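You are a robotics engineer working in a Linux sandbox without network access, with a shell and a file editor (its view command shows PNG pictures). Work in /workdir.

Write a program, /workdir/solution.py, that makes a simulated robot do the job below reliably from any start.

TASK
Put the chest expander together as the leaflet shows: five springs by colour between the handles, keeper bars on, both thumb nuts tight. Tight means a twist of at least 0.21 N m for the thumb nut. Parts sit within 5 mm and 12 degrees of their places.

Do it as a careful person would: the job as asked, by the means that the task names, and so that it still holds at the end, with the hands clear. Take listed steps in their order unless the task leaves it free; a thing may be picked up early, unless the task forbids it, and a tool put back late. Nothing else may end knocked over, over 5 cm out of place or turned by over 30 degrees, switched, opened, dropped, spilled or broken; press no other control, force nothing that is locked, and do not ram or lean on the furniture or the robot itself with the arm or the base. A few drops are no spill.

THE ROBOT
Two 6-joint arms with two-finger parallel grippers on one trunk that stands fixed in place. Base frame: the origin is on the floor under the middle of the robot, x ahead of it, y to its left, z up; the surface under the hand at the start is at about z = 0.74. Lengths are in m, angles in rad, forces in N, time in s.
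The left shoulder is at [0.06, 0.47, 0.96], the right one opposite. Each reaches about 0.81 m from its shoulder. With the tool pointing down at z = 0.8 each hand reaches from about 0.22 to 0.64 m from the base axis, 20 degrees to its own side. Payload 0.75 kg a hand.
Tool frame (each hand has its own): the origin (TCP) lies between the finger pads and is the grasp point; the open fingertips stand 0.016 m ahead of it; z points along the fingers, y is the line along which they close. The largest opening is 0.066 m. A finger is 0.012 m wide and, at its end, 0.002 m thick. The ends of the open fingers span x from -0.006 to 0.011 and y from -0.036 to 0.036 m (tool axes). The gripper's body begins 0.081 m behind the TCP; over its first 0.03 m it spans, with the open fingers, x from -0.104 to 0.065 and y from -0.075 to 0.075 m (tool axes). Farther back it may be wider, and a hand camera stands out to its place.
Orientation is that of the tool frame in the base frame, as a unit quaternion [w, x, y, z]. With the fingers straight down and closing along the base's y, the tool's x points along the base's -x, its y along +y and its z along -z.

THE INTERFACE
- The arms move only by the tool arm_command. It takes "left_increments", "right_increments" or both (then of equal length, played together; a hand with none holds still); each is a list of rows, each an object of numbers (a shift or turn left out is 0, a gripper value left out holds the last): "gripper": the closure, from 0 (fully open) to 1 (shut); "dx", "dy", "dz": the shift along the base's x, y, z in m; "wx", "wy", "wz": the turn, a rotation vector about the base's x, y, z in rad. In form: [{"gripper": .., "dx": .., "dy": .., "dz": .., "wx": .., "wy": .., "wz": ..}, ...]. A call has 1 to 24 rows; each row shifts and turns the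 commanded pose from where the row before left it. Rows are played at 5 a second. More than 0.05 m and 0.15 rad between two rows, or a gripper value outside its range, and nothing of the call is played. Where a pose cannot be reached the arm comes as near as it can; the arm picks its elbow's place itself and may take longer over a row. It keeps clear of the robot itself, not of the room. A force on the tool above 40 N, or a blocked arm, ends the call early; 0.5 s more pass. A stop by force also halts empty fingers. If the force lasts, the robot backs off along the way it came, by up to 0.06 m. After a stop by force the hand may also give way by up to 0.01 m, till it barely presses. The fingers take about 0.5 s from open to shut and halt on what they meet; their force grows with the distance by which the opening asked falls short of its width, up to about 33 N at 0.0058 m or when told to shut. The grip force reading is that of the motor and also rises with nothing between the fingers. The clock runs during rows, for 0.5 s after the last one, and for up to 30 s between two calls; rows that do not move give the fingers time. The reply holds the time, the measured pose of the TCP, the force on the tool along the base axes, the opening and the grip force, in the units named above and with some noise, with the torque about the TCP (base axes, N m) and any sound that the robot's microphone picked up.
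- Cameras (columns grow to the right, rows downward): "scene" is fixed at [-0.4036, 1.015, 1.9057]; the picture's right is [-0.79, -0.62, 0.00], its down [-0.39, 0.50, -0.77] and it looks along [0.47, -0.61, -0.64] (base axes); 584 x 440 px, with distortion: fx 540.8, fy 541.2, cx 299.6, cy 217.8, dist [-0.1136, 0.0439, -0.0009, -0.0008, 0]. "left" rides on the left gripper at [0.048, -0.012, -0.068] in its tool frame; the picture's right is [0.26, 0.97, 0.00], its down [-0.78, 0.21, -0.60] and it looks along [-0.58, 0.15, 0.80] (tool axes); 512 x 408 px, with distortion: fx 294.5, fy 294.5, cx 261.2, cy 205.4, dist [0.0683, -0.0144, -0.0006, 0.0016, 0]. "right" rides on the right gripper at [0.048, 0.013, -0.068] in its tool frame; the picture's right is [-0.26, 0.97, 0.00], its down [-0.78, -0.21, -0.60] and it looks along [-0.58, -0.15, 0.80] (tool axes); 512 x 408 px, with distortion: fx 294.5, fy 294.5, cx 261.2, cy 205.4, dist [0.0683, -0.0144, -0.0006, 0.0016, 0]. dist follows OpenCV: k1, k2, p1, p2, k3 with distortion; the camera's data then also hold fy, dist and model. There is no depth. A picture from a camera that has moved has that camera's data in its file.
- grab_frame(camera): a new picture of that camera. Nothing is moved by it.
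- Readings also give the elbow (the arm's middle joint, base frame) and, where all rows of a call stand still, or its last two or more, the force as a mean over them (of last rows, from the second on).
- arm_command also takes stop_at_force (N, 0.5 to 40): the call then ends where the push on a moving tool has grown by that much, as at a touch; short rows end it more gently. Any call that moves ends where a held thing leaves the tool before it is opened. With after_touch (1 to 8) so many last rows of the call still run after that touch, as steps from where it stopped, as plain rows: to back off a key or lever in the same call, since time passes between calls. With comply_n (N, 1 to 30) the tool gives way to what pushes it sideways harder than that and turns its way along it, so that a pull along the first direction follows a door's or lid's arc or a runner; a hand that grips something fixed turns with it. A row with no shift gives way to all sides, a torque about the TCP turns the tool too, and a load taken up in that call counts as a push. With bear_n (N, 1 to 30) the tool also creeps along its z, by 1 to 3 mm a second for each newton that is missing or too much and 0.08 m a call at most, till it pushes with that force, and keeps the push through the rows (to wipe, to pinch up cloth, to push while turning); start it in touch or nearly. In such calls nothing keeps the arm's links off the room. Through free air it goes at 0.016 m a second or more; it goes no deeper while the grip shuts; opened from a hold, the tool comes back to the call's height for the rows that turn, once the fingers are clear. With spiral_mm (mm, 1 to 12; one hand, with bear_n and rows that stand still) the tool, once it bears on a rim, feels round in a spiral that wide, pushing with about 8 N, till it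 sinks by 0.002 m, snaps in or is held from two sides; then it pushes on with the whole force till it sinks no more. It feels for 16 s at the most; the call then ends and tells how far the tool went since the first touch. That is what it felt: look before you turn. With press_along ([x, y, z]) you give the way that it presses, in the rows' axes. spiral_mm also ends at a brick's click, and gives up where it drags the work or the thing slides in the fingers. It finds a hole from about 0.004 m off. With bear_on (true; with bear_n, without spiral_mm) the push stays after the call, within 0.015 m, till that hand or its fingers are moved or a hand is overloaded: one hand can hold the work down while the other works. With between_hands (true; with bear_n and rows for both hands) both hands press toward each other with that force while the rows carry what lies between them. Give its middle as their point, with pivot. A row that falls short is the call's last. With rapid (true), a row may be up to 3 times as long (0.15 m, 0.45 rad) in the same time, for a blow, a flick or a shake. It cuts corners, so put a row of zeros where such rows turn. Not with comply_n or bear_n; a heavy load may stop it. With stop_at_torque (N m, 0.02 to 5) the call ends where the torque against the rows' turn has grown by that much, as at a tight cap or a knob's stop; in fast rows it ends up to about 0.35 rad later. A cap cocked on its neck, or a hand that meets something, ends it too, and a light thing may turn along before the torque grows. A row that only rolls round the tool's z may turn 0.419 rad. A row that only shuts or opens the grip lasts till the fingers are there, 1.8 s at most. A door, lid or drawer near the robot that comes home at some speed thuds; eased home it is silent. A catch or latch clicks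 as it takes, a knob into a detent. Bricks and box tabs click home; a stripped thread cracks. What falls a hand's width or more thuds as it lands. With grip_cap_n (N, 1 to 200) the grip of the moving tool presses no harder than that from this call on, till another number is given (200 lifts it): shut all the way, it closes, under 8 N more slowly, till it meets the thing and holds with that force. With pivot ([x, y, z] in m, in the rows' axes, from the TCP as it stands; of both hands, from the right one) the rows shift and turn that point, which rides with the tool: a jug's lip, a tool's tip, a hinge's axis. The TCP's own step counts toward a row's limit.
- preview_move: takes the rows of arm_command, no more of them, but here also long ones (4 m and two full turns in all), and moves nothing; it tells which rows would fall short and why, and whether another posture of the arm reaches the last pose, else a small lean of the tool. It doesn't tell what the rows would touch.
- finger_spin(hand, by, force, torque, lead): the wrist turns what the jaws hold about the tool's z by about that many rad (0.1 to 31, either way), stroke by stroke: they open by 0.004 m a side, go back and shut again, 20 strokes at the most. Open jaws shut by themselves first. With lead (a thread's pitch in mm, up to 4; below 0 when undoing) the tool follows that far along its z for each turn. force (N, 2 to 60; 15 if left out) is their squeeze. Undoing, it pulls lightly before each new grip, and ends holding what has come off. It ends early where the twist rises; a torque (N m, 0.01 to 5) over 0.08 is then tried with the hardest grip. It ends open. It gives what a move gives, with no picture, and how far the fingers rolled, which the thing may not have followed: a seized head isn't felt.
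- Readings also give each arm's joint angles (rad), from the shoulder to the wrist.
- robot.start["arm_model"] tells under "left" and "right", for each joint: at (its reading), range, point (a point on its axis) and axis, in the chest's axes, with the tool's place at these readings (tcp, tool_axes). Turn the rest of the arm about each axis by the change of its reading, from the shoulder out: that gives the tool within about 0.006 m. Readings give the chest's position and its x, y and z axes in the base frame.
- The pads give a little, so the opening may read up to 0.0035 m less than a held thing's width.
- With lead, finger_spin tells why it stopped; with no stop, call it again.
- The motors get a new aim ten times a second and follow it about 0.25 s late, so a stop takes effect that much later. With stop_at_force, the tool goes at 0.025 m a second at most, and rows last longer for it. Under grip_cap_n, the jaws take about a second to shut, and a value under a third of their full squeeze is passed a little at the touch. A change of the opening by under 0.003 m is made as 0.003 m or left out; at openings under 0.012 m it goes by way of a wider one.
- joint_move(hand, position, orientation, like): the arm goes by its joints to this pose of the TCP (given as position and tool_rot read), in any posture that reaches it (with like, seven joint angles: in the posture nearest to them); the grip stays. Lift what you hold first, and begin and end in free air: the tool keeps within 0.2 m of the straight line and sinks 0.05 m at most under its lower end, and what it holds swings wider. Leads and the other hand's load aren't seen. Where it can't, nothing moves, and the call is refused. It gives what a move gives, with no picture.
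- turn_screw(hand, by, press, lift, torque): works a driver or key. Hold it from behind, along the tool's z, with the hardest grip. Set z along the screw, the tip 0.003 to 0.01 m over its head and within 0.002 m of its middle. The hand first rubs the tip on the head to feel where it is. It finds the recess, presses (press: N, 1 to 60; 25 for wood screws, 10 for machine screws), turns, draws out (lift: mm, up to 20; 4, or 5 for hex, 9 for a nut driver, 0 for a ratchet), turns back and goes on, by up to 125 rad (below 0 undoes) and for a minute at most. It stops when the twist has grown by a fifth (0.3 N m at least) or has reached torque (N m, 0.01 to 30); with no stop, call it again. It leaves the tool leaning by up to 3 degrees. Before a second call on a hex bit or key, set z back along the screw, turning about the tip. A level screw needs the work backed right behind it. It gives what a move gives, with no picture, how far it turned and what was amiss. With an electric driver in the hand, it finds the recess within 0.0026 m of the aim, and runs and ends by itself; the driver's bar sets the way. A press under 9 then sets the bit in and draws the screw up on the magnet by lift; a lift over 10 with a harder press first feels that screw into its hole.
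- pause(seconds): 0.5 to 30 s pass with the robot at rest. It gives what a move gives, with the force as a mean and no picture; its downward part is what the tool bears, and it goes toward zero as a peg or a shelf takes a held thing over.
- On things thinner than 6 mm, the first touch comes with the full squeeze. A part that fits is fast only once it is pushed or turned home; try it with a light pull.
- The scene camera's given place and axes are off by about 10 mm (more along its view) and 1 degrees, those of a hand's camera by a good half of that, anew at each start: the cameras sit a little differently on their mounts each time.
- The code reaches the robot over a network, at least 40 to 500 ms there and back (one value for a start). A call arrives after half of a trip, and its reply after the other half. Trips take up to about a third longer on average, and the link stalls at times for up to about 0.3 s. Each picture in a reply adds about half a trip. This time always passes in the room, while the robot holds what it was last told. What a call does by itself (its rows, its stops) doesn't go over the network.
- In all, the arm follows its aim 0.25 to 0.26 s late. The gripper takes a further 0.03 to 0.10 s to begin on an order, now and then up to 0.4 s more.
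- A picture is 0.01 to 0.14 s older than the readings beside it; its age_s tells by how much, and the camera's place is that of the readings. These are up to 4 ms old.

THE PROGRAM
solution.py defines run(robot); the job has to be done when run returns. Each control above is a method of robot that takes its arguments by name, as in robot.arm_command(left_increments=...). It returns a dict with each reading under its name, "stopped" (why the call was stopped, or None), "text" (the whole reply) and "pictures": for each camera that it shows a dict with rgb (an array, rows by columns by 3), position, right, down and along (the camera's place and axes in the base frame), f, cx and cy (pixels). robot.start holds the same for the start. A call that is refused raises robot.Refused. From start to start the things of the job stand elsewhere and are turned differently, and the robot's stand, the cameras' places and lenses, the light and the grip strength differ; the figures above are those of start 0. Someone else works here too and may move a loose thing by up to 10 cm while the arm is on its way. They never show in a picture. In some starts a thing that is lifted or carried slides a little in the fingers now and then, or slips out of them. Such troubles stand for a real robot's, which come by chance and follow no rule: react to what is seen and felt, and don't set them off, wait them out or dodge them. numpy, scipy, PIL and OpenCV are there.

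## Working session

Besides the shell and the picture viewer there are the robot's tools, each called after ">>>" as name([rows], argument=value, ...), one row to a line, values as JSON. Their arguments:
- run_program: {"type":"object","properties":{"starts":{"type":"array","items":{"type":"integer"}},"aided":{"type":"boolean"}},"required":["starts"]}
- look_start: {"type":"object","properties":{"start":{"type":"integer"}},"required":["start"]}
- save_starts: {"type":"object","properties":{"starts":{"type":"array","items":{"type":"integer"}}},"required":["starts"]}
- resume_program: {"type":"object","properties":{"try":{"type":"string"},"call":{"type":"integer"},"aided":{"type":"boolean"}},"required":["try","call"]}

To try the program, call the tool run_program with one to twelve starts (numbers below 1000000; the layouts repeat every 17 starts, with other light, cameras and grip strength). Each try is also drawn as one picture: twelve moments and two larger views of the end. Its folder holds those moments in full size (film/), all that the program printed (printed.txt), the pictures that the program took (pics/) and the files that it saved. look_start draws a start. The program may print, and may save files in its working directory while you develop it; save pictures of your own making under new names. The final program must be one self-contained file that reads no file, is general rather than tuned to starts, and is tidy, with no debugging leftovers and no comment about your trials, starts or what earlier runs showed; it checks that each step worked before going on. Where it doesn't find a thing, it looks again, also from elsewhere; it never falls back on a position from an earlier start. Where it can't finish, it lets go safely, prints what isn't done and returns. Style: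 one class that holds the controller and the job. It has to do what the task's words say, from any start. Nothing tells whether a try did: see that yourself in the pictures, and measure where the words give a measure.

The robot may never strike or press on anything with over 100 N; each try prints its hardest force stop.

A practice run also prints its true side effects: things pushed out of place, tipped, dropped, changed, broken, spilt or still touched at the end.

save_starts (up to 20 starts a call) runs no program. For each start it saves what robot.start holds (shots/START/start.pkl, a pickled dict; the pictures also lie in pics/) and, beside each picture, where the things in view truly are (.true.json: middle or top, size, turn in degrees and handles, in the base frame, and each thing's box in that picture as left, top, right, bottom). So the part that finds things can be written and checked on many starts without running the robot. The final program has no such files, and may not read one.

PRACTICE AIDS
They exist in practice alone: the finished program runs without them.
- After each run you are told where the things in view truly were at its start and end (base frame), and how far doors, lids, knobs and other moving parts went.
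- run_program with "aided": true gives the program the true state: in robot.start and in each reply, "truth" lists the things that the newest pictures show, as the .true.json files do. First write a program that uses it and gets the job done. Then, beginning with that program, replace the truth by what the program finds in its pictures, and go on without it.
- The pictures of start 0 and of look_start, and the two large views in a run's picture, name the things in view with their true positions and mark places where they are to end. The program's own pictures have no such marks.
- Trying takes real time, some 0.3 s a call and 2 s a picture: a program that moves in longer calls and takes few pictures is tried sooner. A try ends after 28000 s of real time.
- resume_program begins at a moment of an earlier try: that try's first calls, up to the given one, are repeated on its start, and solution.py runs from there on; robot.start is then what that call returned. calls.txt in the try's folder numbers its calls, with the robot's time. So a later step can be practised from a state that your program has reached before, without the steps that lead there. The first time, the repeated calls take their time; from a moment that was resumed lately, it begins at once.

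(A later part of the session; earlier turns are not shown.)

>>> run_program(starts=[237,239,240,242,243,244,245,246,248,250,251,252])

```text
start 237: the program ran to its end; ended at 897 s after 616 calls; force stops 0; side effects: none; picture: runs/034_start237/film.png
truly, at the start (base frame, m): expander handle middle [0.561, 0.233, 0.756], turned -99.0 degrees; expander handle middle [0.476, 0.414, 0.764], turned 87.0 degrees; yellow expander spring middle [0.562, -0.226, 0.759], turned -12.0 degrees; blue expander spring middle [0.57, -0.185, 0.759], turned -12.0 degrees; red expander spring middle [0.536, -0.35, 0.759], turned -12.0 degrees; blue expander spring middle [0.545, -0.308, 0.759], turned -12.0 degrees; yellow expander spring middle [0.553, -0.267, 0.759], turned -12.0 degrees; keeper bar middle [0.598, 0.443, 0.752], turned -3.0 degrees; keeper bar middle [0.652, 0.44, 0.752], turned -3.0 degrees; thumb nut middle [0.434, 0.517, 0.755], turned 53.0 degrees; thumb nut middle [0.516, 0.519, 0.755], turned -93.0 degrees; expander spring board middle [0.553, -0.267, 0.749], turned -102.0 degrees; expander parts board middle [0.538, 0.446, 0.744], turned -93.0 degrees
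truly, at the end (base frame, m): expander handle middle [0.411, 0.261, 0.756], turned -89.0 degrees; expander handle middle [0.414, -0.065, 0.756], turned 91.0 degrees; yellow expander spring middle [0.562, -0.226, 0.759], turned -12.0 degrees; blue expander spring middle [0.57, -0.185, 0.759], turned -12.0 degrees; red expander spring middle [0.536, -0.35, 0.759], turned -12.0 degrees; blue expander spring middle [0.545, -0.308, 0.759], turned -12.0 degrees; yellow expander spring middle [0.553, -0.267, 0.759], turned -12.0 degrees; keeper bar middle [0.397, 0.088, 0.744], turned 151.0 degrees; keeper bar middle [0.462, 0.599, 0.744], turned 91.0 degrees; thumb nut middle [0.434, 0.517, 0.755], turned 53.0 degrees; thumb nut middle [0.516, 0.519, 0.755], turned -93.0 degrees; expander parts board middle [0.538, 0.446, 0.744], turned -93.0 degrees; expander spring board middle [0.553, -0.267, 0.749], turned -102.0 degrees
UNDONE ['fetching the right keeper bar', 'fetching the right thumb nut', 'spring 3 (red spring)', 'spring 2 (blue spring)', 'spring 4 (blue spring)', 'spring 1 (yellow spring)', 'spring 5 (yellow spring)', 'the left keeper bar', 'the right keeper bar', 'putting on the left thumb nut', 'running down the left thumb nut', 'tightening the left thumb nut', 'putting on the right thumb nut', 'running down the right thumb nut', 'tightening the right thumb nut'] t 896 wall 940

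start 239: the program ran to its end; ended at 1663 s after 1278 calls; force stops 0; side effects: none; picture: runs/034_start239/film.png
truly, at the start (base frame, m): expander handle middle [0.56, 0.216, 0.756], turned -99.0 degrees; expander handle middle [0.47, 0.398, 0.764], turned 89.0 degrees; yellow expander spring middle [0.524, -0.228, 0.759], turned 0.0 degrees; blue expander spring middle [0.524, -0.186, 0.759], turned 0.0 degrees; red expander spring middle [0.524, -0.354, 0.759], turned 0.0 degrees; blue expander spring middle [0.524, -0.312, 0.759], turned 0.0 degrees; yellow expander spring middle [0.524, -0.27, 0.759], turned 0.0 degrees; keeper bar middle [0.59, 0.43, 0.752], turned -1.0 degrees; keeper bar middle [0.645, 0.429, 0.752], turned -1.0 degrees; thumb nut middle [0.444, 0.504, 0.755], turned 43.0 degrees; thumb nut middle [0.496, 0.499, 0.755], turned -58.0 degrees; expander spring board middle [0.524, -0.27, 0.749], turned -90.0 degrees
truly, at the end (base frame, m): expander handle middle [0.415, 0.226, 0.757], turned -92.0 degrees; expander handle middle [0.4, -0.099, 0.756], turned 87.0 degrees; yellow expander spring middle [0.464, 0.06, 0.751], turned 87.0 degrees; blue expander spring middle [0.435, 0.061, 0.751], turned 87.0 degrees; red expander spring middle [0.408, 0.062, 0.751], turned 87.0 degrees; blue expander spring middle [0.38, 0.063, 0.751], turned 87.0 degrees; yellow expander spring middle [0.352, 0.064, 0.751], turned 87.0 degrees; keeper bar middle [0.401, -0.057, 0.757], turned 87.0 degrees; keeper bar middle [0.413, 0.183, 0.757], turned 87.0 degrees; thumb nut middle [0.402, -0.056, 0.769], turned -34.0 degrees; thumb nut middle [0.413, 0.183, 0.769], turned 115.0 degrees; expander parts board middle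 [0.53, 0.432, 0.744], turned -91.0 degrees; expander spring board middle [0.524, -0.27, 0.749], turned -90.0 degrees; massage ball middle [0.105, -0.735, 0.776], turned 90.0 degrees
UNDONE [] t 1663 wall 3548

start 240: the program ran to its end; ended at 1802 s after 1303 calls; force stops 0; side effects: none; picture: runs/034_start240/film.png
truly, at the start (base frame, m): expander handle middle [0.535, 0.179, 0.756], turned -81.0 degrees; expander handle middle [0.485, 0.354, 0.764], turned 91.0 degrees; yellow expander spring middle [0.513, -0.278, 0.759], turned 7.0 degrees; blue expander spring middle [0.509, -0.236, 0.759], turned 7.0 degrees; red expander spring middle [0.528, -0.403, 0.759], turned 7.0 degrees; blue expander spring middle [0.523, -0.362, 0.759], turned 7.0 degrees; yellow expander spring middle [0.518, -0.32, 0.759], turned 7.0 degrees; keeper bar middle [0.605, 0.39, 0.752], turned 1.0 degrees; keeper bar middle [0.66, 0.391, 0.752], turned 1.0 degrees; thumb nut middle [0.444, 0.461, 0.755], turned -89.0 degrees; thumb nut middle [0.519, 0.461, 0.755], turned -89.0 degrees; expander parts board middle [0.545, 0.39, 0.744], turned -89.0 degrees; expander spring board middle [0.518, -0.32, 0.749], turned -83.0 degrees
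truly, at the end (base frame, m): expander handle middle [0.417, 0.197, 0.757], turned -91.0 degrees; expander handle middle [0.409, -0.129, 0.756], turned 88.0 degrees; yellow expander spring middle [0.469, 0.032, 0.751], turned 89.0 degrees; blue expander spring middle [0.441, 0.032, 0.751], turned 89.0 degrees; red expander spring middle [0.413, 0.033, 0.751], turned 89.0 degrees; blue expander spring middle [0.385, 0.033, 0.751], turned 89.0 degrees; yellow expander spring middle [0.357, 0.034, 0.751], turned 89.0 degrees; keeper bar middle [0.41, -0.086, 0.757], turned -92.0 degrees; keeper bar middle [0.416, 0.154, 0.757], turned 89.0 degrees; thumb nut middle [0.41, -0.086, 0.769], turned 58.0 degrees; thumb nut middle [0.416, 0.154, 0.769], turned -141.0 degrees; expander parts board middle [0.545, 0.39, 0.744], turned -89.0 degrees; expander spring board middle [0.518, -0.32, 0.749], turned -83.0 degrees
UNDONE [] t 1802 wall 3393

start 242: the program ran to its end; ended at 1588 s after 1204 calls; force stops 0; side effects: none; picture: runs/034_start242/film.png
truly, at the start (base frame, m): expander handle middle [0.496, 0.242, 0.756], turned -86.0 degrees; expander handle middle [0.424, 0.403, 0.764], turned 90.0 degrees; yellow expander spring middle [0.48, -0.214, 0.759], turned -9.0 degrees; blue expander spring middle [0.487, -0.172, 0.759], turned -9.0 degrees; red expander spring middle [0.462, -0.338, 0.759], turned -9.0 degrees; blue expander spring middle [0.468, -0.297, 0.759], turned -9.0 degrees; yellow expander spring middle [0.474, -0.255, 0.759], turned -9.0 degrees; keeper bar middle [0.544, 0.437, 0.752], turned 0.0 degrees; keeper bar middle [0.599, 0.437, 0.752], turned 0.0 degrees; thumb nut middle [0.384, 0.51, 0.755], turned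 -90.0 degrees; thumb nut middle [0.44, 0.512, 0.755], turned 123.0 degrees; expander parts board middle [0.484, 0.437, 0.744], turned -90.0 degrees; expander spring board middle [0.474, -0.255, 0.749], turned -99.0 degrees; expander leaflet middle [0.775, 0.06, 0.873], turned -90.0 degrees
truly, at the end (base frame, m): expander handle middle [0.389, 0.263, 0.756], turned -94.0 degrees; expander handle middle [0.368, -0.063, 0.756], turned 86.0 degrees; yellow expander spring middle [0.434, 0.094, 0.751], turned 86.0 degrees; blue expander spring middle [0.35, 0.101, 0.751], turned 86.0 degrees; red expander spring middle [0.378, 0.099, 0.751], turned 86.0 degrees; blue expander spring middle [0.406, 0.096, 0.751], turned 86.0 degrees; yellow expander spring middle [0.322, 0.103, 0.751], turned 86.0 degrees; keeper bar middle [0.37, -0.02, 0.757], turned 86.0 degrees; keeper bar middle [0.386, 0.219, 0.757], turned 86.0 degrees; thumb nut middle [0.371, -0.02, 0.769], turned -168.0 degrees; thumb nut middle [0.386, 0.22, 0.769], turned -62.0 degrees; expander parts board middle [0.484, 0.438, 0.744], turned -90.0 degrees; expander spring board middle [0.474, -0.255, 0.749], turned -99.0 degrees
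UNDONE [] t 1588 wall 3333

start 243: the program ran to its end; ended at 1735 s after 1164 calls; force stops 0; side effects: none; picture: runs/034_start243/film.png
truly, at the start (base frame, m): expander handle middle [0.422, 0.124, 0.756], turned -109.0 degrees; expander handle middle [0.37, 0.303, 0.764], turned 86.0 degrees; yellow expander spring middle [0.431, -0.322, 0.759], turned -6.0 degrees; blue expander spring middle [0.427, -0.269, 0.759], turned -11.0 degrees; red expander spring middle [0.418, -0.448, 0.759], turned -6.0 degrees; blue expander spring middle [0.423, -0.406, 0.759], turned -6.0 degrees; yellow expander spring middle [0.427, -0.364, 0.759], turned -6.0 degrees; keeper bar middle [0.493, 0.328, 0.752], turned -4.0 degrees; keeper bar middle [0.548, 0.324, 0.752], turned -4.0 degrees; thumb nut middle [0.339, 0.412, 0.755], turned -94.0 degrees; thumb nut middle [0.413, 0.407, 0.755], turned -94.0 degrees; expander spring board middle [0.427, -0.364, 0.749], turned -96.0 degrees; expander leaflet middle [0.703, 0.003, 0.873], turned -89.0 degrees; expander parts board middle [0.433, 0.333, 0.744], turned -94.0 degrees
truly, at the end (base frame, m): expander handle middle [0.314, 0.153, 0.757], turned -93.0 degrees; expander handle middle [0.298, -0.173, 0.756], turned 87.0 degrees; yellow expander spring middle [0.361, -0.015, 0.751], turned 87.0 degrees; blue expander spring middle [0.334, -0.013, 0.751], turned 87.0 degrees; red expander spring middle [0.306, -0.012, 0.751], turned 87.0 degrees; blue expander spring middle [0.278, -0.01, 0.751], turned 87.0 degrees; yellow expander spring middle [0.25, -0.009, 0.751], turned 87.0 degrees; keeper bar middle [0.3, -0.13, 0.757], turned -93.0 degrees; keeper bar middle [0.311,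 0.109, 0.757], turned 87.0 degrees; thumb nut middle [0.3, -0.13, 0.769], turned 62.0 degrees; thumb nut middle [0.312, 0.11, 0.769], turned 175.0 degrees; expander spring board middle [0.427, -0.364, 0.749], turned -96.0 degrees; expander parts board middle [0.433, 0.333, 0.744], turned -94.0 degrees
UNDONE [] t 1735 wall 3570

start 244: the program ran to its end; ended at 1823 s after 1254 calls; force stops 0; side effects: none; picture: runs/034_start244/film.png
truly, at the start (base frame, m): expander handle middle [0.568, 0.187, 0.756], turned -92.0 degrees; expander handle middle [0.529, 0.347, 0.764], turned 90.0 degrees; yellow expander spring middle [0.56, -0.267, 0.759], turned 7.0 degrees; blue expander spring middle [0.555, -0.226, 0.759], turned 7.0 degrees; red expander spring middle [0.574, -0.393, 0.759], turned 7.0 degrees; blue expander spring middle [0.57, -0.351, 0.759], turned 7.0 degrees; yellow expander spring middle [0.565, -0.309, 0.759], turned 7.0 degrees; keeper bar middle [0.649, 0.382, 0.752], turned 0.0 degrees; keeper bar middle [0.704, 0.382, 0.752], turned 0.0 degrees; thumb nut middle [0.489, 0.454, 0.755], turned -90.0 degrees; thumb nut middle [0.574, 0.457, 0.755], turned -94.0 degrees
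truly, at the end (base frame, m): expander handle middle [0.458, 0.195, 0.756], turned -92.0 degrees; expander handle middle [0.448, -0.13, 0.756], turned 89.0 degrees; yellow expander spring middle [0.508, 0.03, 0.751], turned 88.0 degrees; blue expander spring middle [0.48, 0.031, 0.751], turned 88.0 degrees; red expander spring middle [0.453, 0.031, 0.751], turned 89.0 degrees; blue expander spring middle [0.425, 0.032, 0.751], turned 88.0 degrees; yellow expander spring middle [0.397, 0.032, 0.751], turned 88.0 degrees; keeper bar middle [0.449, -0.088, 0.757], turned -91.0 degrees; keeper bar middle [0.456, 0.152, 0.757], turned 88.0 degrees; thumb nut middle [0.449, -0.087, 0.769], turned 143.0 degrees; thumb nut middle [0.457, 0.152, 0.769], turned -153.0 degrees; expander parts board middle [0.589, 0.382, 0.744], turned -90.0 degrees; expander spring board middle [0.565, -0.309, 0.749], turned -83.0 degrees
UNDONE [] t 1823 wall 3621

start 245: the program ran to its end; ended at 1708 s after 1157 calls; force stops 0; side effects: none; picture: runs/034_start245/film.png
truly, at the start (base frame, m): expander handle middle [0.459, 0.231, 0.756], turned -78.0 degrees; expander handle middle [0.369, 0.4, 0.764], turned 86.0 degrees; yellow expander spring middle [0.451, -0.236, 0.759], turned 5.0 degrees; blue expander spring middle [0.448, -0.194, 0.759], turned 5.0 degrees; red expander spring middle [0.461, -0.362, 0.759], turned 5.0 degrees; blue expander spring middle [0.458, -0.32, 0.759], turned 5.0 degrees; yellow expander spring middle [0.455, -0.278, 0.759], turned 5.0 degrees; keeper bar middle [0.491, 0.426, 0.752], turned -4.0 degrees; keeper bar middle [0.546, 0.422, 0.752], turned -4.0 degrees; thumb nut middle [0.32, 0.508, 0.755], turned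 6.0 degrees; thumb nut middle [0.411, 0.504, 0.755], turned -94.0 degrees; expander spring board middle [0.455, -0.278, 0.749], turned -85.0 degrees; expander parts board middle [0.431, 0.43, 0.744], turned -94.0 degrees; expander leaflet middle [0.727, 0.131, 0.873], turned -95.0 degrees
truly, at the end (base frame, m): expander handle middle [0.315, 0.236, 0.756], turned -92.0 degrees; expander handle middle [0.305, -0.09, 0.756], turned 88.0 degrees; yellow expander spring middle [0.366, 0.071, 0.751], turned 88.0 degrees; blue expander spring middle [0.338, 0.071, 0.751], turned 88.0 degrees; red expander spring middle [0.31, 0.072, 0.751], turned 88.0 degrees; blue expander spring middle [0.282, 0.073, 0.751], turned 88.0 degrees; yellow expander spring middle [0.254, 0.073, 0.751], turned 88.0 degrees; keeper bar middle [0.306, -0.047, 0.757], turned 88.0 degrees; keeper bar middle [0.314, 0.193, 0.757], turned 88.0 degrees; thumb nut middle [0.306, -0.047, 0.769], turned -94.0 degrees; thumb nut middle [0.314, 0.193, 0.769], turned 176.0 degrees; expander parts board middle [0.431, 0.43, 0.744], turned -94.0 degrees; expander spring board middle [0.455, -0.278, 0.749], turned -85.0 degrees
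UNDONE [] t 1708 wall 3451

start 246: the program ran to its end; ended at 1143 s after 719 calls; force stops 0; side effects: none; picture: runs/034_start246/film.png
truly, at the start (base frame, m): expander handle middle [0.532, 0.216, 0.756], turned -57.0 degrees; expander handle middle [0.447, 0.396, 0.764], turned 113.0 degrees; yellow expander spring middle [0.554, -0.237, 0.759], turned 9.0 degrees; blue expander spring middle [0.547, -0.195, 0.759], turned 9.0 degrees; red expander spring middle [0.573, -0.361, 0.759], turned 9.0 degrees; blue expander spring middle [0.567, -0.32, 0.759], turned 9.0 degrees; yellow expander spring middle [0.56, -0.278, 0.759], turned 9.0 degrees; keeper bar middle [0.59, 0.43, 0.752], turned 0.0 degrees; keeper bar middle [0.645, 0.43, 0.752], turned 0.0 degrees; thumb nut middle [0.43, 0.519, 0.755], turned 127.0 degrees; thumb nut middle [0.505, 0.502, 0.755], turned -90.0 degrees; massage ball middle [0.105, -0.735, 0.776], turned 90.0 degrees; felt tray middle [0.07, -0.7, 0.755], turned 90.0 degrees; expander parts board middle [0.53, 0.43, 0.744], turned -90.0 degrees; massage ball middle [0.036, -0.666, 0.776], turned 90.0 degrees
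truly, at the end (base frame, m): expander handle middle [0.532, 0.216, 0.756], turned -57.0 degrees; expander handle middle [0.447, 0.396, 0.764], turned 113.0 degrees; yellow expander spring middle [0.554, -0.237, 0.759], turned 9.0 degrees; blue expander spring middle [0.547, -0.195, 0.759], turned 9.0 degrees; red expander spring middle [0.573, -0.361, 0.759], turned 9.0 degrees; blue expander spring middle [0.567, -0.32, 0.759], turned 9.0 degrees; yellow expander spring middle [0.56, -0.278, 0.759], turned 9.0 degrees; keeper bar middle [0.59, 0.43, 0.752], turned 0.0 degrees; keeper bar middle [0.645, 0.43, 0.752], turned 0.0 degrees; thumb nut middle [0.43, 0.519, 0.755], turned 127.0 degrees; thumb nut middle [0.505, 0.502, 0.755], turned -90.0 degrees; expander parts board middle [0.53, 0.43, 0.744], turned -90.0 degrees; expander spring board middle [0.56, -0.278, 0.749], turned -81.0 degrees; massage ball middle [0.105, -0.735, 0.776], turned 90.0 degrees
UNDONE ['the whole expander'] t 1143 wall 1161

start 248: the program ran to its end; ended at 1826 s after 1336 calls; force stops 0; side effects: none; picture: runs/034_start248/film.png
truly, at the start (base frame, m): expander handle middle [0.49, 0.227, 0.756], turned -83.0 degrees; expander handle middle [0.465, 0.4, 0.764], turned 95.0 degrees; yellow expander spring middle [0.541, -0.232, 0.759], turned -17.0 degrees; blue expander spring middle [0.554, -0.192, 0.759], turned -17.0 degrees; red expander spring middle [0.505, -0.353, 0.759], turned -17.0 degrees; blue expander spring middle [0.517, -0.313, 0.759], turned -17.0 degrees; yellow expander spring middle [0.529, -0.273, 0.759], turned -17.0 degrees; keeper bar middle [0.581, 0.446, 0.752], turned 5.0 degrees; keeper bar middle [0.636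, 0.451, 0.752], turned 5.0 degrees; thumb nut middle [0.415, 0.502, 0.755], turned -85.0 degrees; thumb nut middle [0.484, 0.519, 0.755], turned 35.0 degrees; expander parts board middle [0.522, 0.44, 0.744], turned -85.0 degrees; expander spring board middle [0.529, -0.273, 0.749], turned -107.0 degrees
truly, at the end (base frame, m): expander handle middle [0.425, 0.255, 0.756], turned -94.0 degrees; expander handle middle [0.407, -0.071, 0.756], turned 86.0 degrees; yellow expander spring middle [0.472, 0.087, 0.751], turned 87.0 degrees; blue expander spring middle [0.444, 0.089, 0.751], turned 87.0 degrees; red expander spring middle [0.416, 0.09, 0.751], turned 87.0 degrees; blue expander spring middle [0.388, 0.092, 0.751], turned 87.0 degrees; yellow expander spring middle [0.36, 0.094, 0.751], turned 87.0 degrees; keeper bar middle [0.409, -0.028, 0.757], turned -94.0 degrees; keeper bar middle [0.423, 0.211, 0.757], turned 86.0 degrees; thumb nut middle [0.409, -0.028, 0.769], turned -169.0 degrees; thumb nut middle [0.423, 0.212, 0.769], turned -18.0 degrees; expander parts board middle [0.522, 0.44, 0.744], turned -85.0 degrees; expander spring board middle [0.529, -0.273, 0.749], turned -107.0 degrees
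UNDONE [] t 1826 wall 3582

start 250: the program ran to its end; ended at 2103 s after 1331 calls; force stops 0; side effects: none; picture: runs/034_start250/film.png
truly, at the start (base frame, m): expander handle middle [0.415, 0.074, 0.756], turned -81.0 degrees; expander handle middle [0.376, 0.238, 0.764], turned -1.0 degrees; yellow expander spring middle [0.437, -0.373, 0.759], turned -15.0 degrees; blue expander spring middle [0.448, -0.333, 0.759], turned -15.0 degrees; red expander spring middle [0.394, -0.506, 0.759], turned 165.0 degrees; blue expander spring middle [0.415, -0.454, 0.759], turned -15.0 degrees; yellow expander spring middle [0.426, -0.414, 0.759], turned -15.0 degrees; keeper bar middle [0.499, 0.276, 0.752], turned 1.0 degrees; keeper bar middle [0.554, 0.276, 0.752], turned 1.0 degrees; thumb nut middle [0.338, 0.346, 0.755], turned -89.0 degrees; thumb nut middle [0.413, 0.347, 0.755], turned -89.0 degrees; expander spring board middle [0.426, -0.414, 0.749], turned -105.0 degrees; expander parts board middle [0.439, 0.275, 0.744], turned -89.0 degrees
truly, at the end (base frame, m): expander handle middle [0.411, 0.099, 0.757], turned -91.0 degrees; expander handle middle [0.408, -0.229, 0.756], turned 88.0 degrees; yellow expander spring middle [0.466, -0.066, 0.751], turned 90.0 degrees; blue expander spring middle [0.438, -0.066, 0.751], turned 90.0 degrees; red expander spring middle [0.41, -0.065, 0.751], turned -90.0 degrees; blue expander spring middle [0.382, -0.065, 0.751], turned 90.0 degrees; yellow expander spring middle [0.354, -0.065, 0.751], turned 90.0 degrees; keeper bar middle [0.409, -0.185, 0.757], turned -92.0 degrees; keeper bar middle [0.41, 0.056, 0.757], turned 89.0 degrees; thumb nut middle [0.409, -0.186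, 0.769], turned 156.0 degrees; thumb nut middle [0.41, 0.056, 0.769], turned -153.0 degrees; expander spring board middle [0.426, -0.414, 0.749], turned -105.0 degrees; expander parts board middle [0.439, 0.275, 0.744], turned -89.0 degrees
UNDONE [] t 2103 wall 4054

start 251: the program ran to its end; ended at 2317 s after 1500 calls; force stops 0; side effects: none; picture: runs/034_start251/film.png
truly, at the start (base frame, m): expander handle middle [0.555, 0.175, 0.756], turned -97.0 degrees; expander handle middle [0.52, 0.345, 0.764], turned 90.0 degrees; yellow expander spring middle [0.597, -0.282, 0.759], turned 1.0 degrees; blue expander spring middle [0.597, -0.24, 0.759], turned 1.0 degrees; red expander spring middle [0.6, -0.408, 0.759], turned 1.0 degrees; blue expander spring middle [0.599, -0.366, 0.759], turned 1.0 degrees; yellow expander spring middle [0.598, -0.324, 0.759], turned 1.0 degrees; keeper bar middle [0.64, 0.38, 0.752], turned 0.0 degrees; keeper bar middle [0.695, 0.38, 0.752], turned 0.0 degrees; thumb nut middle [0.48, 0.452, 0.755], turned -90.0 degrees; thumb nut middle [0.546, 0.462, 0.755], turned 145.0 degrees; expander parts board middle [0.58, 0.38, 0.744], turned -90.0 degrees; expander spring board middle [0.598, -0.324, 0.749], turned -89.0 degrees
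truly, at the end (base frame, m): expander handle middle [0.472, 0.174, 0.757], turned -91.0 degrees; expander handle middle [0.463, -0.152, 0.756], turned 89.0 degrees; yellow expander spring middle [0.412, 0.011, 0.751], turned 89.0 degrees; blue expander spring middle [0.496, 0.009, 0.751], turned 89.0 degrees; red expander spring middle [0.468, 0.01, 0.751], turned 89.0 degrees; blue expander spring middle [0.44, 0.01, 0.751], turned 89.0 degrees; yellow expander spring middle [0.524, 0.009, 0.751], turned 89.0 degrees; keeper bar middle [0.465, -0.109, 0.757], turned -91.0 degrees; keeper bar middle [0.471, 0.131, 0.757], turned 88.0 degrees; thumb nut middle [0.464, -0.109, 0.769], turned 164.0 degrees; thumb nut middle [0.471, 0.131, 0.769], turned 90.0 degrees; expander parts board middle [0.58, 0.38, 0.744], turned -90.0 degrees; expander spring board middle [0.598, -0.324, 0.749], turned -89.0 degrees
UNDONE [] t 2317 wall 3761

start 252: the program ran to its end; ended at 1614 s after 1188 calls; force stops 0; side effects: none; picture: runs/034_start252/film.png
truly, at the start (base frame, m): expander handle middle [0.492, 0.22, 0.756], turned -148.0 degrees; expander handle middle [0.42, 0.395, 0.764], turned 90.0 degrees; yellow expander spring middle [0.488, -0.23, 0.759], turned -13.0 degrees; blue expander spring middle [0.497, -0.189, 0.759], turned -13.0 degrees; red expander spring middle [0.458, -0.353, 0.759], turned -13.0 degrees; blue expander spring middle [0.468, -0.312, 0.759], turned -13.0 degrees; yellow expander spring middle [0.478, -0.271, 0.759], turned -13.0 degrees; keeper bar middle [0.54, 0.43, 0.752], turned 0.0 degrees; keeper bar middle [0.604, 0.44, 0.752], turned -158.0 degrees; thumb nut middle [0.38, 0.502, 0.755],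 turned -90.0 degrees; thumb nut middle [0.455, 0.502, 0.755], turned -90.0 degrees; expander spring board middle [0.478, -0.271, 0.749], turned -103.0 degrees; expander parts board middle [0.48, 0.43, 0.744], turned -90.0 degrees
truly, at the end (base frame, m): expander handle middle [0.361, 0.259, 0.757], turned -91.0 degrees; expander handle middle [0.357, -0.067, 0.756], turned 89.0 degrees; yellow expander spring middle [0.416, 0.094, 0.751], turned 89.0 degrees; blue expander spring middle [0.387, 0.094, 0.751], turned 89.0 degrees; red expander spring middle [0.359, 0.095, 0.751], turned 89.0 degrees; blue expander spring middle [0.331, 0.095, 0.751], turned 89.0 degrees; yellow expander spring middle [0.304, 0.095, 0.751], turned 89.0 degrees; keeper bar middle [0.357, -0.024, 0.757], turned 89.0 degrees; keeper bar middle [0.36, 0.216, 0.757], turned -91.0 degrees; thumb nut middle [0.358, -0.024, 0.769], turned -79.0 degrees; thumb nut middle [0.361, 0.216, 0.769], turned -144.0 degrees; expander parts board middle [0.48, 0.43, 0.744], turned -90.0 degrees; expander spring board middle [0.478, -0.271, 0.749], turned -104.0 degrees
UNDONE [] t 1614 wall 3285
```

```bash
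cd /workdir; for s in 237 239 240 242 243 244 245 246 248 250 251 252; do echo "== $s"; grep -n "Trouble\|STOP\|SOUND" runs/034_start$s/log.txt | grep -v "torque grew" | cut -c1-130 | awk -F: '{k=$2$3; if(k!=p)print; p=k}' | head -12; done; head -60 runs/034_start246/log.txt | cut -c1-150
```

```text
== 237
== 239
82:Trouble: it is not where it was
399:Trouble: the expander is out of square
== 240
94:  STOP 266 stopped in row 4 (left hand): the held thing left the tool; the commanded pose is now the measured one
95:Trouble: stopped in row 4 (left hand): the held thing left the tool; the commanded pose is now the measured one
394:Trouble: the fingers do not get to it
474:Trouble: it has been moved
== 242
22:Trouble: it is not where it was
== 243
== 244
35:Trouble: it has been moved
== 245
59:Trouble: it is not where it was
== 246
30:Trouble: a yellow spring is not to be seen
== 248
46:Trouble: it has been moved
== 250
22:Trouble: it is not where it was
387:Trouble: the expander is out of square
== 251
29:Trouble: a yellow spring is not to be seen
146:Trouble: it is not where it was
== 252
70:Trouble: the fingers do not get to it
MARK 0 0 t 0.0
STEP t 0 wall 1
13 fingers left 3 1.0
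   L16 l ok *pa86/n/0
   L19 l ok *pa96/0/1 *ha93/n/0 *ha-- *ke98/n/0 *ke98/n/0 *th91/n/0 *th100/n/0
   L22 l ok *pa99/0/1 *ha92/0/1 *ha-- *ke99/0/1 *ke96/0/1 *th93/0/1 *th98/0/1
   L25 l ok *pa100/0/1 *ha88/0/2 *ha-- *ke98/0/1 *ke99/0/1 *th97/0/1 *th--
   L28 l ok *pa96/0/1 *ha92/0/3 *ha92/n/0 *ke82/0/1 *ke87/0/1 *th92/0/1 *th93/0/2
   L31 l ok *pa88/0/0 *ha90/0/1 *ha92/0/1 *ke-- *ke-- *th-- *th--
40 fingers right 3 0.98
   L43 r ok *da87/n/0
   L46 r ok *da80/0/2 *re83/n/0 *bl89/n/0 *bl81/n/0 *ye-- *ye--
   L49 r ok *da82/0/1 *re79/0/1 *bl93/0/1 *bl87/0/1 *ye-- *ye--
   L52 r ok *da94/0/1 *re87/0/1 *bl87/0/1 *bl87/0/1 *ye-- *ye--
   L55 r ok *da86/0/2 *ha-- *ha-- *re-- *bl82/1/2 *bl-- *ye-- *ye--
   L59 r ok *da87/0/1 *ha-- *ha85/0/2 *re71/0/2 *bl78/0/3 *bl-- *ye-- *ye--
   L62 r ok da83/0/1 bl85/1/1 *ye87/n/0
   L65 r ok re79/0/1 bl89/0/1 bl89/0/1 *ye89/n/0
   L68 r FAIL da91/0/2 re93/0/1 bl94/0/1 bl92/0/1 *ye--
   L71 r FAIL da84/0/3 *ye--
   L74 r FAIL bl94/0/2 *ye--
   L77 r FAIL da79/0/2 re81/0/2 bl78/0/1 *ye--
   L80 r FAIL da92/0/2 re88/0/3 bl88/0/2 *ye--
   L83 l FAIL pa97/0/1 ha87/0/1 *ye-- th90/0/0 th94/0/1
   L86 l FAIL pa100/0/1 ha92/0/1 *ye-- ke95/0/1 ke90/0/3 th95/0/2
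   L89 l FAIL pa100/0/1 *ye--
   L92 l FAIL ha89/0/2 *ye--
   L95 l FAIL pa100/0/1 ha81/0/1 *ye-- th97/0/0 th97/0/1
   L98 l FAIL pa100/0/1 *ye-- ke98/0/0 ke96/0/1
Trouble: a yellow spring is not to be seen
MARK 98 98 t 159.1
STEP t 159 wall 215
   L103 l ok *pa100/0/1 *ha93/0/1 *ha85/0/2 *ke97/0/0 *ke97/0/1 *th94/0/0 *th93/0/1
   L106 l ok *pa100/0/1 *ha91/0/0 *ha84/0/0 *ke98/0/1 *ke95/0/1 *th92/0/0 *th94/0/1
   L109 l ok *pa100/0/1 *ha91/0/1 *ha-- *ke97/0/0 *ke99/0/1 *th97/0/1 *th--
   L112 l ok *pa98/0/0 *ha89/0/1 *ha92/0/1 *ke83/0/0 *ke89/0/0 *th92/0/0 *th92/0/1
   L115 l ok *pa90/0/1 *ha90/0/1 *ha92/0/1 *ke-- *ke-- *th-- *th--
   L118 r ok *da85/0/1 *re83/0/1 *bl89/0/1 *bl86/0/1 *ye-- *ye--
   L121 r ok *da81/0/1 *re84/0/0 *bl91/0/1 *bl87/0/1 *ye-- *ye--
   L124 r ok *da93/0/1 *re87/0/1 *bl87/0/1 *bl88/0/0 *ye-- *ye--
   L128 r ok *da86/0/2 *ha-- *ha-- *re-- *bl79/1/2 *bl-- *ye-- *ye--
   L131 r ok *da86/0/2 *ha-- *ha86/1/3 *re-- *bl68/1/2 *bl-- *ye-- *ye--
   L134 r ok da84/0/1 bl80/1/3 *ye86/n/0
   L137 r ok re86/0/1 bl91/0/1 bl91/0/1 *ye79/n/0
   L140 r FAIL da93/0/1 re94/0/1 bl93/0/1 bl92/0/1 *ye--
   L143 r FAIL da83/0/2 *ye--
   L146 r FAIL bl95/0/1 *ye--
   L149 r FAIL da89/0/1 re83/0/2 bl81/0/1 *ye--
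   L152 r FAIL da96/0/2 re90/0/2 bl94/0/1 *ye--
   L155 l FAIL pa97/0/1 ha88/0/1 *ye-- th92/0/0 th94/0/0
   L158 l FAIL pa100/0/1 ha92/0/1 *ye-- ke92/0/1 ke91/0/2 th94/0/1
   L161 l FAIL pa94/0/0 *ye--
   L164 l FAIL ha89/0/3 *ye--
   L167 l FAIL pa99/0/1 ha80/0/1 *ye-- th98/0/0 th96/0/1
   L170 l FAIL pa100/0/0 *ye-- ke99/0/0 ke97/0/0
Trouble: a yellow spring is not to be seen
MARK 170 170 t 274.1
STEP t 274 wall 330
   L173 l ok *pa100/0/1 *ha93/0/1 *ha87/0/2 *ke96/0/0 *ke97/0/1 *th94/0/0 *th96/0/1
   L176 l ok *pa99/0/1 *ha91/0/0 *ha82/0/1 *ke97/0/0 *ke98/0/1 *th94/0/0 *th96/0/0
```

```bash
cd /workdir && grep -v "^MARK\|^STEP" runs/034_start237/log.txt | cut -c1-150 | head -120
```

```text
13 fingers left 3 1.0
   L16 l ok *pa100/n/0
   L19 l ok *pa100/0/2 *ha93/n/0 *ha92/n/0 *ke98/n/0 *ke98/n/0 *th99/n/0 *th99/n/0
   L22 l ok *pa100/0/1 *ha92/0/1 *ha-- *ke97/0/1 *ke98/0/1 *th98/0/1 *th93/0/0
   L25 l ok *pa100/0/1 *ha93/0/2 *ha89/0/1 *ke98/0/0 *ke98/0/1 *th99/0/1 *th--
   L28 l ok *pa100/0/1 *ha85/0/1 *ha91/0/1 *ke91/0/0 *ke92/0/0 *th90/0/1 *th96/0/1
   L31 l ok *pa100/0/0 *ha88/0/1 *ha86/0/0 *ke-- *ke98/0/0 *th-- *th--
40 fingers right 3 0.99
   L43 r ok *da82/n/0
   L46 r ok *da88/0/2 *re79/n/0 *bl78/n/0 *bl71/n/0 *ye83/n/0 *ye83/n/0
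   L49 r ok *da81/0/1 *re88/0/2 *bl83/0/2 *bl74/0/1 *ye85/0/0 *ye84/0/1
   L52 r ok *da93/0/2 *re93/0/1 *bl86/0/1 *bl64/0/1 *ye85/0/1 *ye88/0/1
   L55 r ok *da80/0/4 *ha-- *ha-- *re-- *bl69/1/3 *bl81/1/2 *ye82/0/2 *ye78/0/2
   L59 r ok *da90/0/2 *ha-- *ha84/0/3 *re-- *bl-- *bl-- *ye87/0/2 *ye--
   L62 r ok *da87/0/1 *ha93/0/2
site [408.  92. 740.   0.   0.  90.]
Next: the first handle
   L65 l ok *ha94/0/1
   L68 l ok *ha90/0/2
73 gripped handle 23.3 [ 0.1 -0.5 -0.4  0.  -0.  -0. ]
   L79 l ok *ha85/0/1
79 held handle 23.3 [ 0.3  0.1  0.3  0.5 -0.3 -0.1]
85 laid handle [-0.5  0.7  3.3 -0.6  0.7  0.2] [-2.0, 2.7, -1.3]
   L91 l ok *ha91/0/2
91 lies handle [-1.6 -0.5 -0.   0.  -0.1  0.1]
   L95 r ok *da87/0/1 *ha87/0/2
Next: the second handle
95 stopover handle left [416.  24. 740.   0.   0.  90.] 0 0
   L98 l ok *ha97/0/3 ke97/0/1 ke97/0/1 th93/0/0 th95/0/2
   L101 l ok *ha97/0/1 ke88/0/1 ke98/0/1 th93/0/1 th94/0/2
105 gripped handle 23.3 [ 0.1  0.2  0.5 -0.2 -0.1 -0.1]
   L112 l ok *ha89/0/1
112 held handle 23.3 [ 0.7 -0.  -0.5  0.2  0.5  0.1]
114 laid handle [ 0.9 -0.7  3.4 -0.2 -0.2  0.3] [-6.4, 8.1, 3.3]
   L120 l ok *ha95/0/2
120 lies handle [ 1.  -1.6  0.   0.  -0.1  0.2]
Next: the second handle
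   L126 r ok *ha94/0/2 bl82/0/3 ye95/0/1
   L129 r ok *ha97/0/2 bl99/0/0
135 gripped handle 24.6 [-0.1  0.1  0.7  0.5 -0.4  0.1]
   L141 r ok *ha93/0/1 bl86/0/1
141 held handle 24.6 [-0.1  0.2 -1.   0.2  0.3 -0. ]
   L144 l ok *ha-- *ha91/0/1
147 laid handle [-0.3  0.3  3.   0.2 -0.2  0.2] [-0.1, 0.4, -3.4]
   L153 r ok *ha94/0/2 bl82/0/1 ye88/0/1 ye90/0/1
153 lies handle [ 1.1  0.8 -0.1  0.  -0.1  0.4]
Next: fetching the left keeper bar
   L156 l ok *ke100/0/2 ke82/0/1
   L159 l ok *ke91/0/3 ke93/0/1
168 gripped keeper bar 19.4 [ 1.2 -1.6  0.7 -0.1 -0.4  0. ]
   L175 l ok *ke78/0/2
175 held keeper bar 19.1 [-1.1 -2.2  0.5 -8.4  0.1 -0.1]
177 laid keeper bar [ 1.1 -0.2  2.4 -0.4 -0.2  0. ] [-3.9, -1.8, 2.1]
   L183 l ok *ke100/0/1
183 lies keeper bar [ 0.9 -0.1 -0.  -0.   0.   0.6]
Next: fetching the right keeper bar
183 stopover keeper bar left [392.  84. 740.   0.   0. -30.] 0 0
   L187 l ok ke85/0/1 *ke99/0/1 th92/0/0
   L190 l ok ke94/0/1 *ke97/0/1 th93/0/0
199 gripped keeper bar 18.9 [-0.1 -0.  -1.4 -0.7 -0.3 -0.1]
   L208 l ok ha82/0/2 *ke89/0/1
208 held keeper bar 18.9 [ 0.5  0.   1.3  0.1  0.3 -0. ]
210 laid keeper bar [ 0.1  0.4  2.5 -0.2 -0.1  0. ] [-0.5, -0.5, 2.2]
   L216 l ok ha89/0/1 *ke100/0/2
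216 lies keeper bar [ 0.5 -0.2  0.   0.  -0.  -0.7]
Next: fetching the right keeper bar
216 stopover keeper bar left [392.  84. 740.   0.   0. -30.] 0 0
   L219 l ok ha87/0/1 *ke100/0/0
   L222 l ok ha85/0/2 *ke98/0/1
228 gripped keeper bar 18.9 [-0.3 -1.2  0.9 -0.2 -0.2  0.1]
   L232 l ok ha82/0/1 *ke91/0/0
232 held keeper bar 18.9 [ 0.3 -0.  -0.7  0.  -0.2  0.1]
234 laid keeper bar [0.4 0.1 1.6 0.1 0.  0.1] [-3.3, 3.4, 2.8]
   L240 l ok ha91/0/1 *ke100/0/2
240 lies keeper bar [ 0.9  0.8 -0.   0.  -0.   0.5]
Next: fetching the right keeper bar
240 stopover keeper bar left [392.  84. 740.   0.   0. -30.] 0 0
   L243 l ok ha89/0/1 *ke100/0/0
   L246 l ok ha87/0/1 *ke98/0/1
255 gripped keeper bar 18.9 [-0.2 -0.3 -0.7  0.3  0.1 -0. ]
   L259 l ok ha79/0/1 *ke94/0/0
259 held keeper bar 18.9 [ 0.2 -0.   0.8  0.  -0.5  0. ]
261 laid keeper bar [-0.5  0.3  1.6 -0.2  0.5  0.1] [-7.7, 8.7, 2.4]
   L267 l ok ha89/0/1 *ke100/0/2
267 lies keeper bar [ 1.   0.7  0.   0.   0.  -0.6]
Next: fetching the right keeper bar
267 stopover keeper bar left [392.  84. 740.   0.   0. -30.] 0 0
   L270 l ok ha88/0/1 *ke100/0/1
   L273 l ok ha88/0/1 *ke98/0/1
278 gripped keeper bar 18.9 [ 0.8  0.1  1.4 -0.6  0.  -0. ]
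   L282 l ok ha82/0/0 *ke89/0/1
282 held keeper bar 18.9 [-0.5  0.  -1.1  0.2 -0.3 -0.1]
284 laid keeper bar [ 0.8 -0.6  2.9 -0.2 -0.4 -0.1] [0.3, -1.2, 2.4]
   L290 l ok ha90/0/1 *ke100/0/1
290 lies keeper bar [ 0.9 -0.3 -0.   0.  -0.  -0.2]
Next: fetching the right keeper bar
290 stopover keeper bar left [392.  84. 740.   0.   0. -30.] 0 0
   L293 l ok ha88/0/1 *ke100/0/1
   L296 l ok ha85/0/2 *ke100/0/1
304 gripped keeper bar 18.9 [ 0.2  0.5 -0.2  0.4  0.9  0.3]
   L308 l ok ha76/0/1 *ke88/0/1
308 held keeper bar 18.9 [-0.8 -0.1 -0.3 -0.1 -1.2 -0.2]
310 laid keeper bar [ 0.5 -0.3  2.5  0.2 -0.1  0. ] [-5.3, 6.8, 2.5]
   L316 l ok ha91/0/1 *ke100/0/1
316 lies keeper bar [ 0.5  0.2 -0.   0.  -0.   0.5]
Next: fetching the right keeper bar
316 stopover keeper bar left [392.  84. 740.   0.   0. -30.] 0 0
   L319 l ok ha88/0/1 *ke100/0/0
   L322 l ok ha86/0/1 *ke98/0/1
331 gripped keeper bar 18.9 [-0.8  0.6 -2.8  0.9  0.4  0.1]
   L335 l ok ha78/0/1 *ke91/0/2
335 held keeper bar 18.9 [ 0.1 -0.1  1.4 -0.2 -0.6  0. ]
337 laid keeper bar [ 1.  -0.3  2.4  0.8 -0.2 -0.1] [-3.6, 4.3, 2.3]
   L343 l ok ha88/0/1 *ke100/0/2
343 lies keeper bar [-0.   0.7 -0.   0.  -0.   0.1]
Next: fetching the right keeper bar
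343 stopover keeper bar left [392.  84. 740.   0.   0. -30.] 0 0
   L346 l ok ha88/0/1 *ke100/0/1
   L349 l ok ha86/0/2 *ke97/0/2
354 gripped keeper bar 18.9 [ 0.   1.7 -1.4 -0.4 -0.2 -0.5]
```

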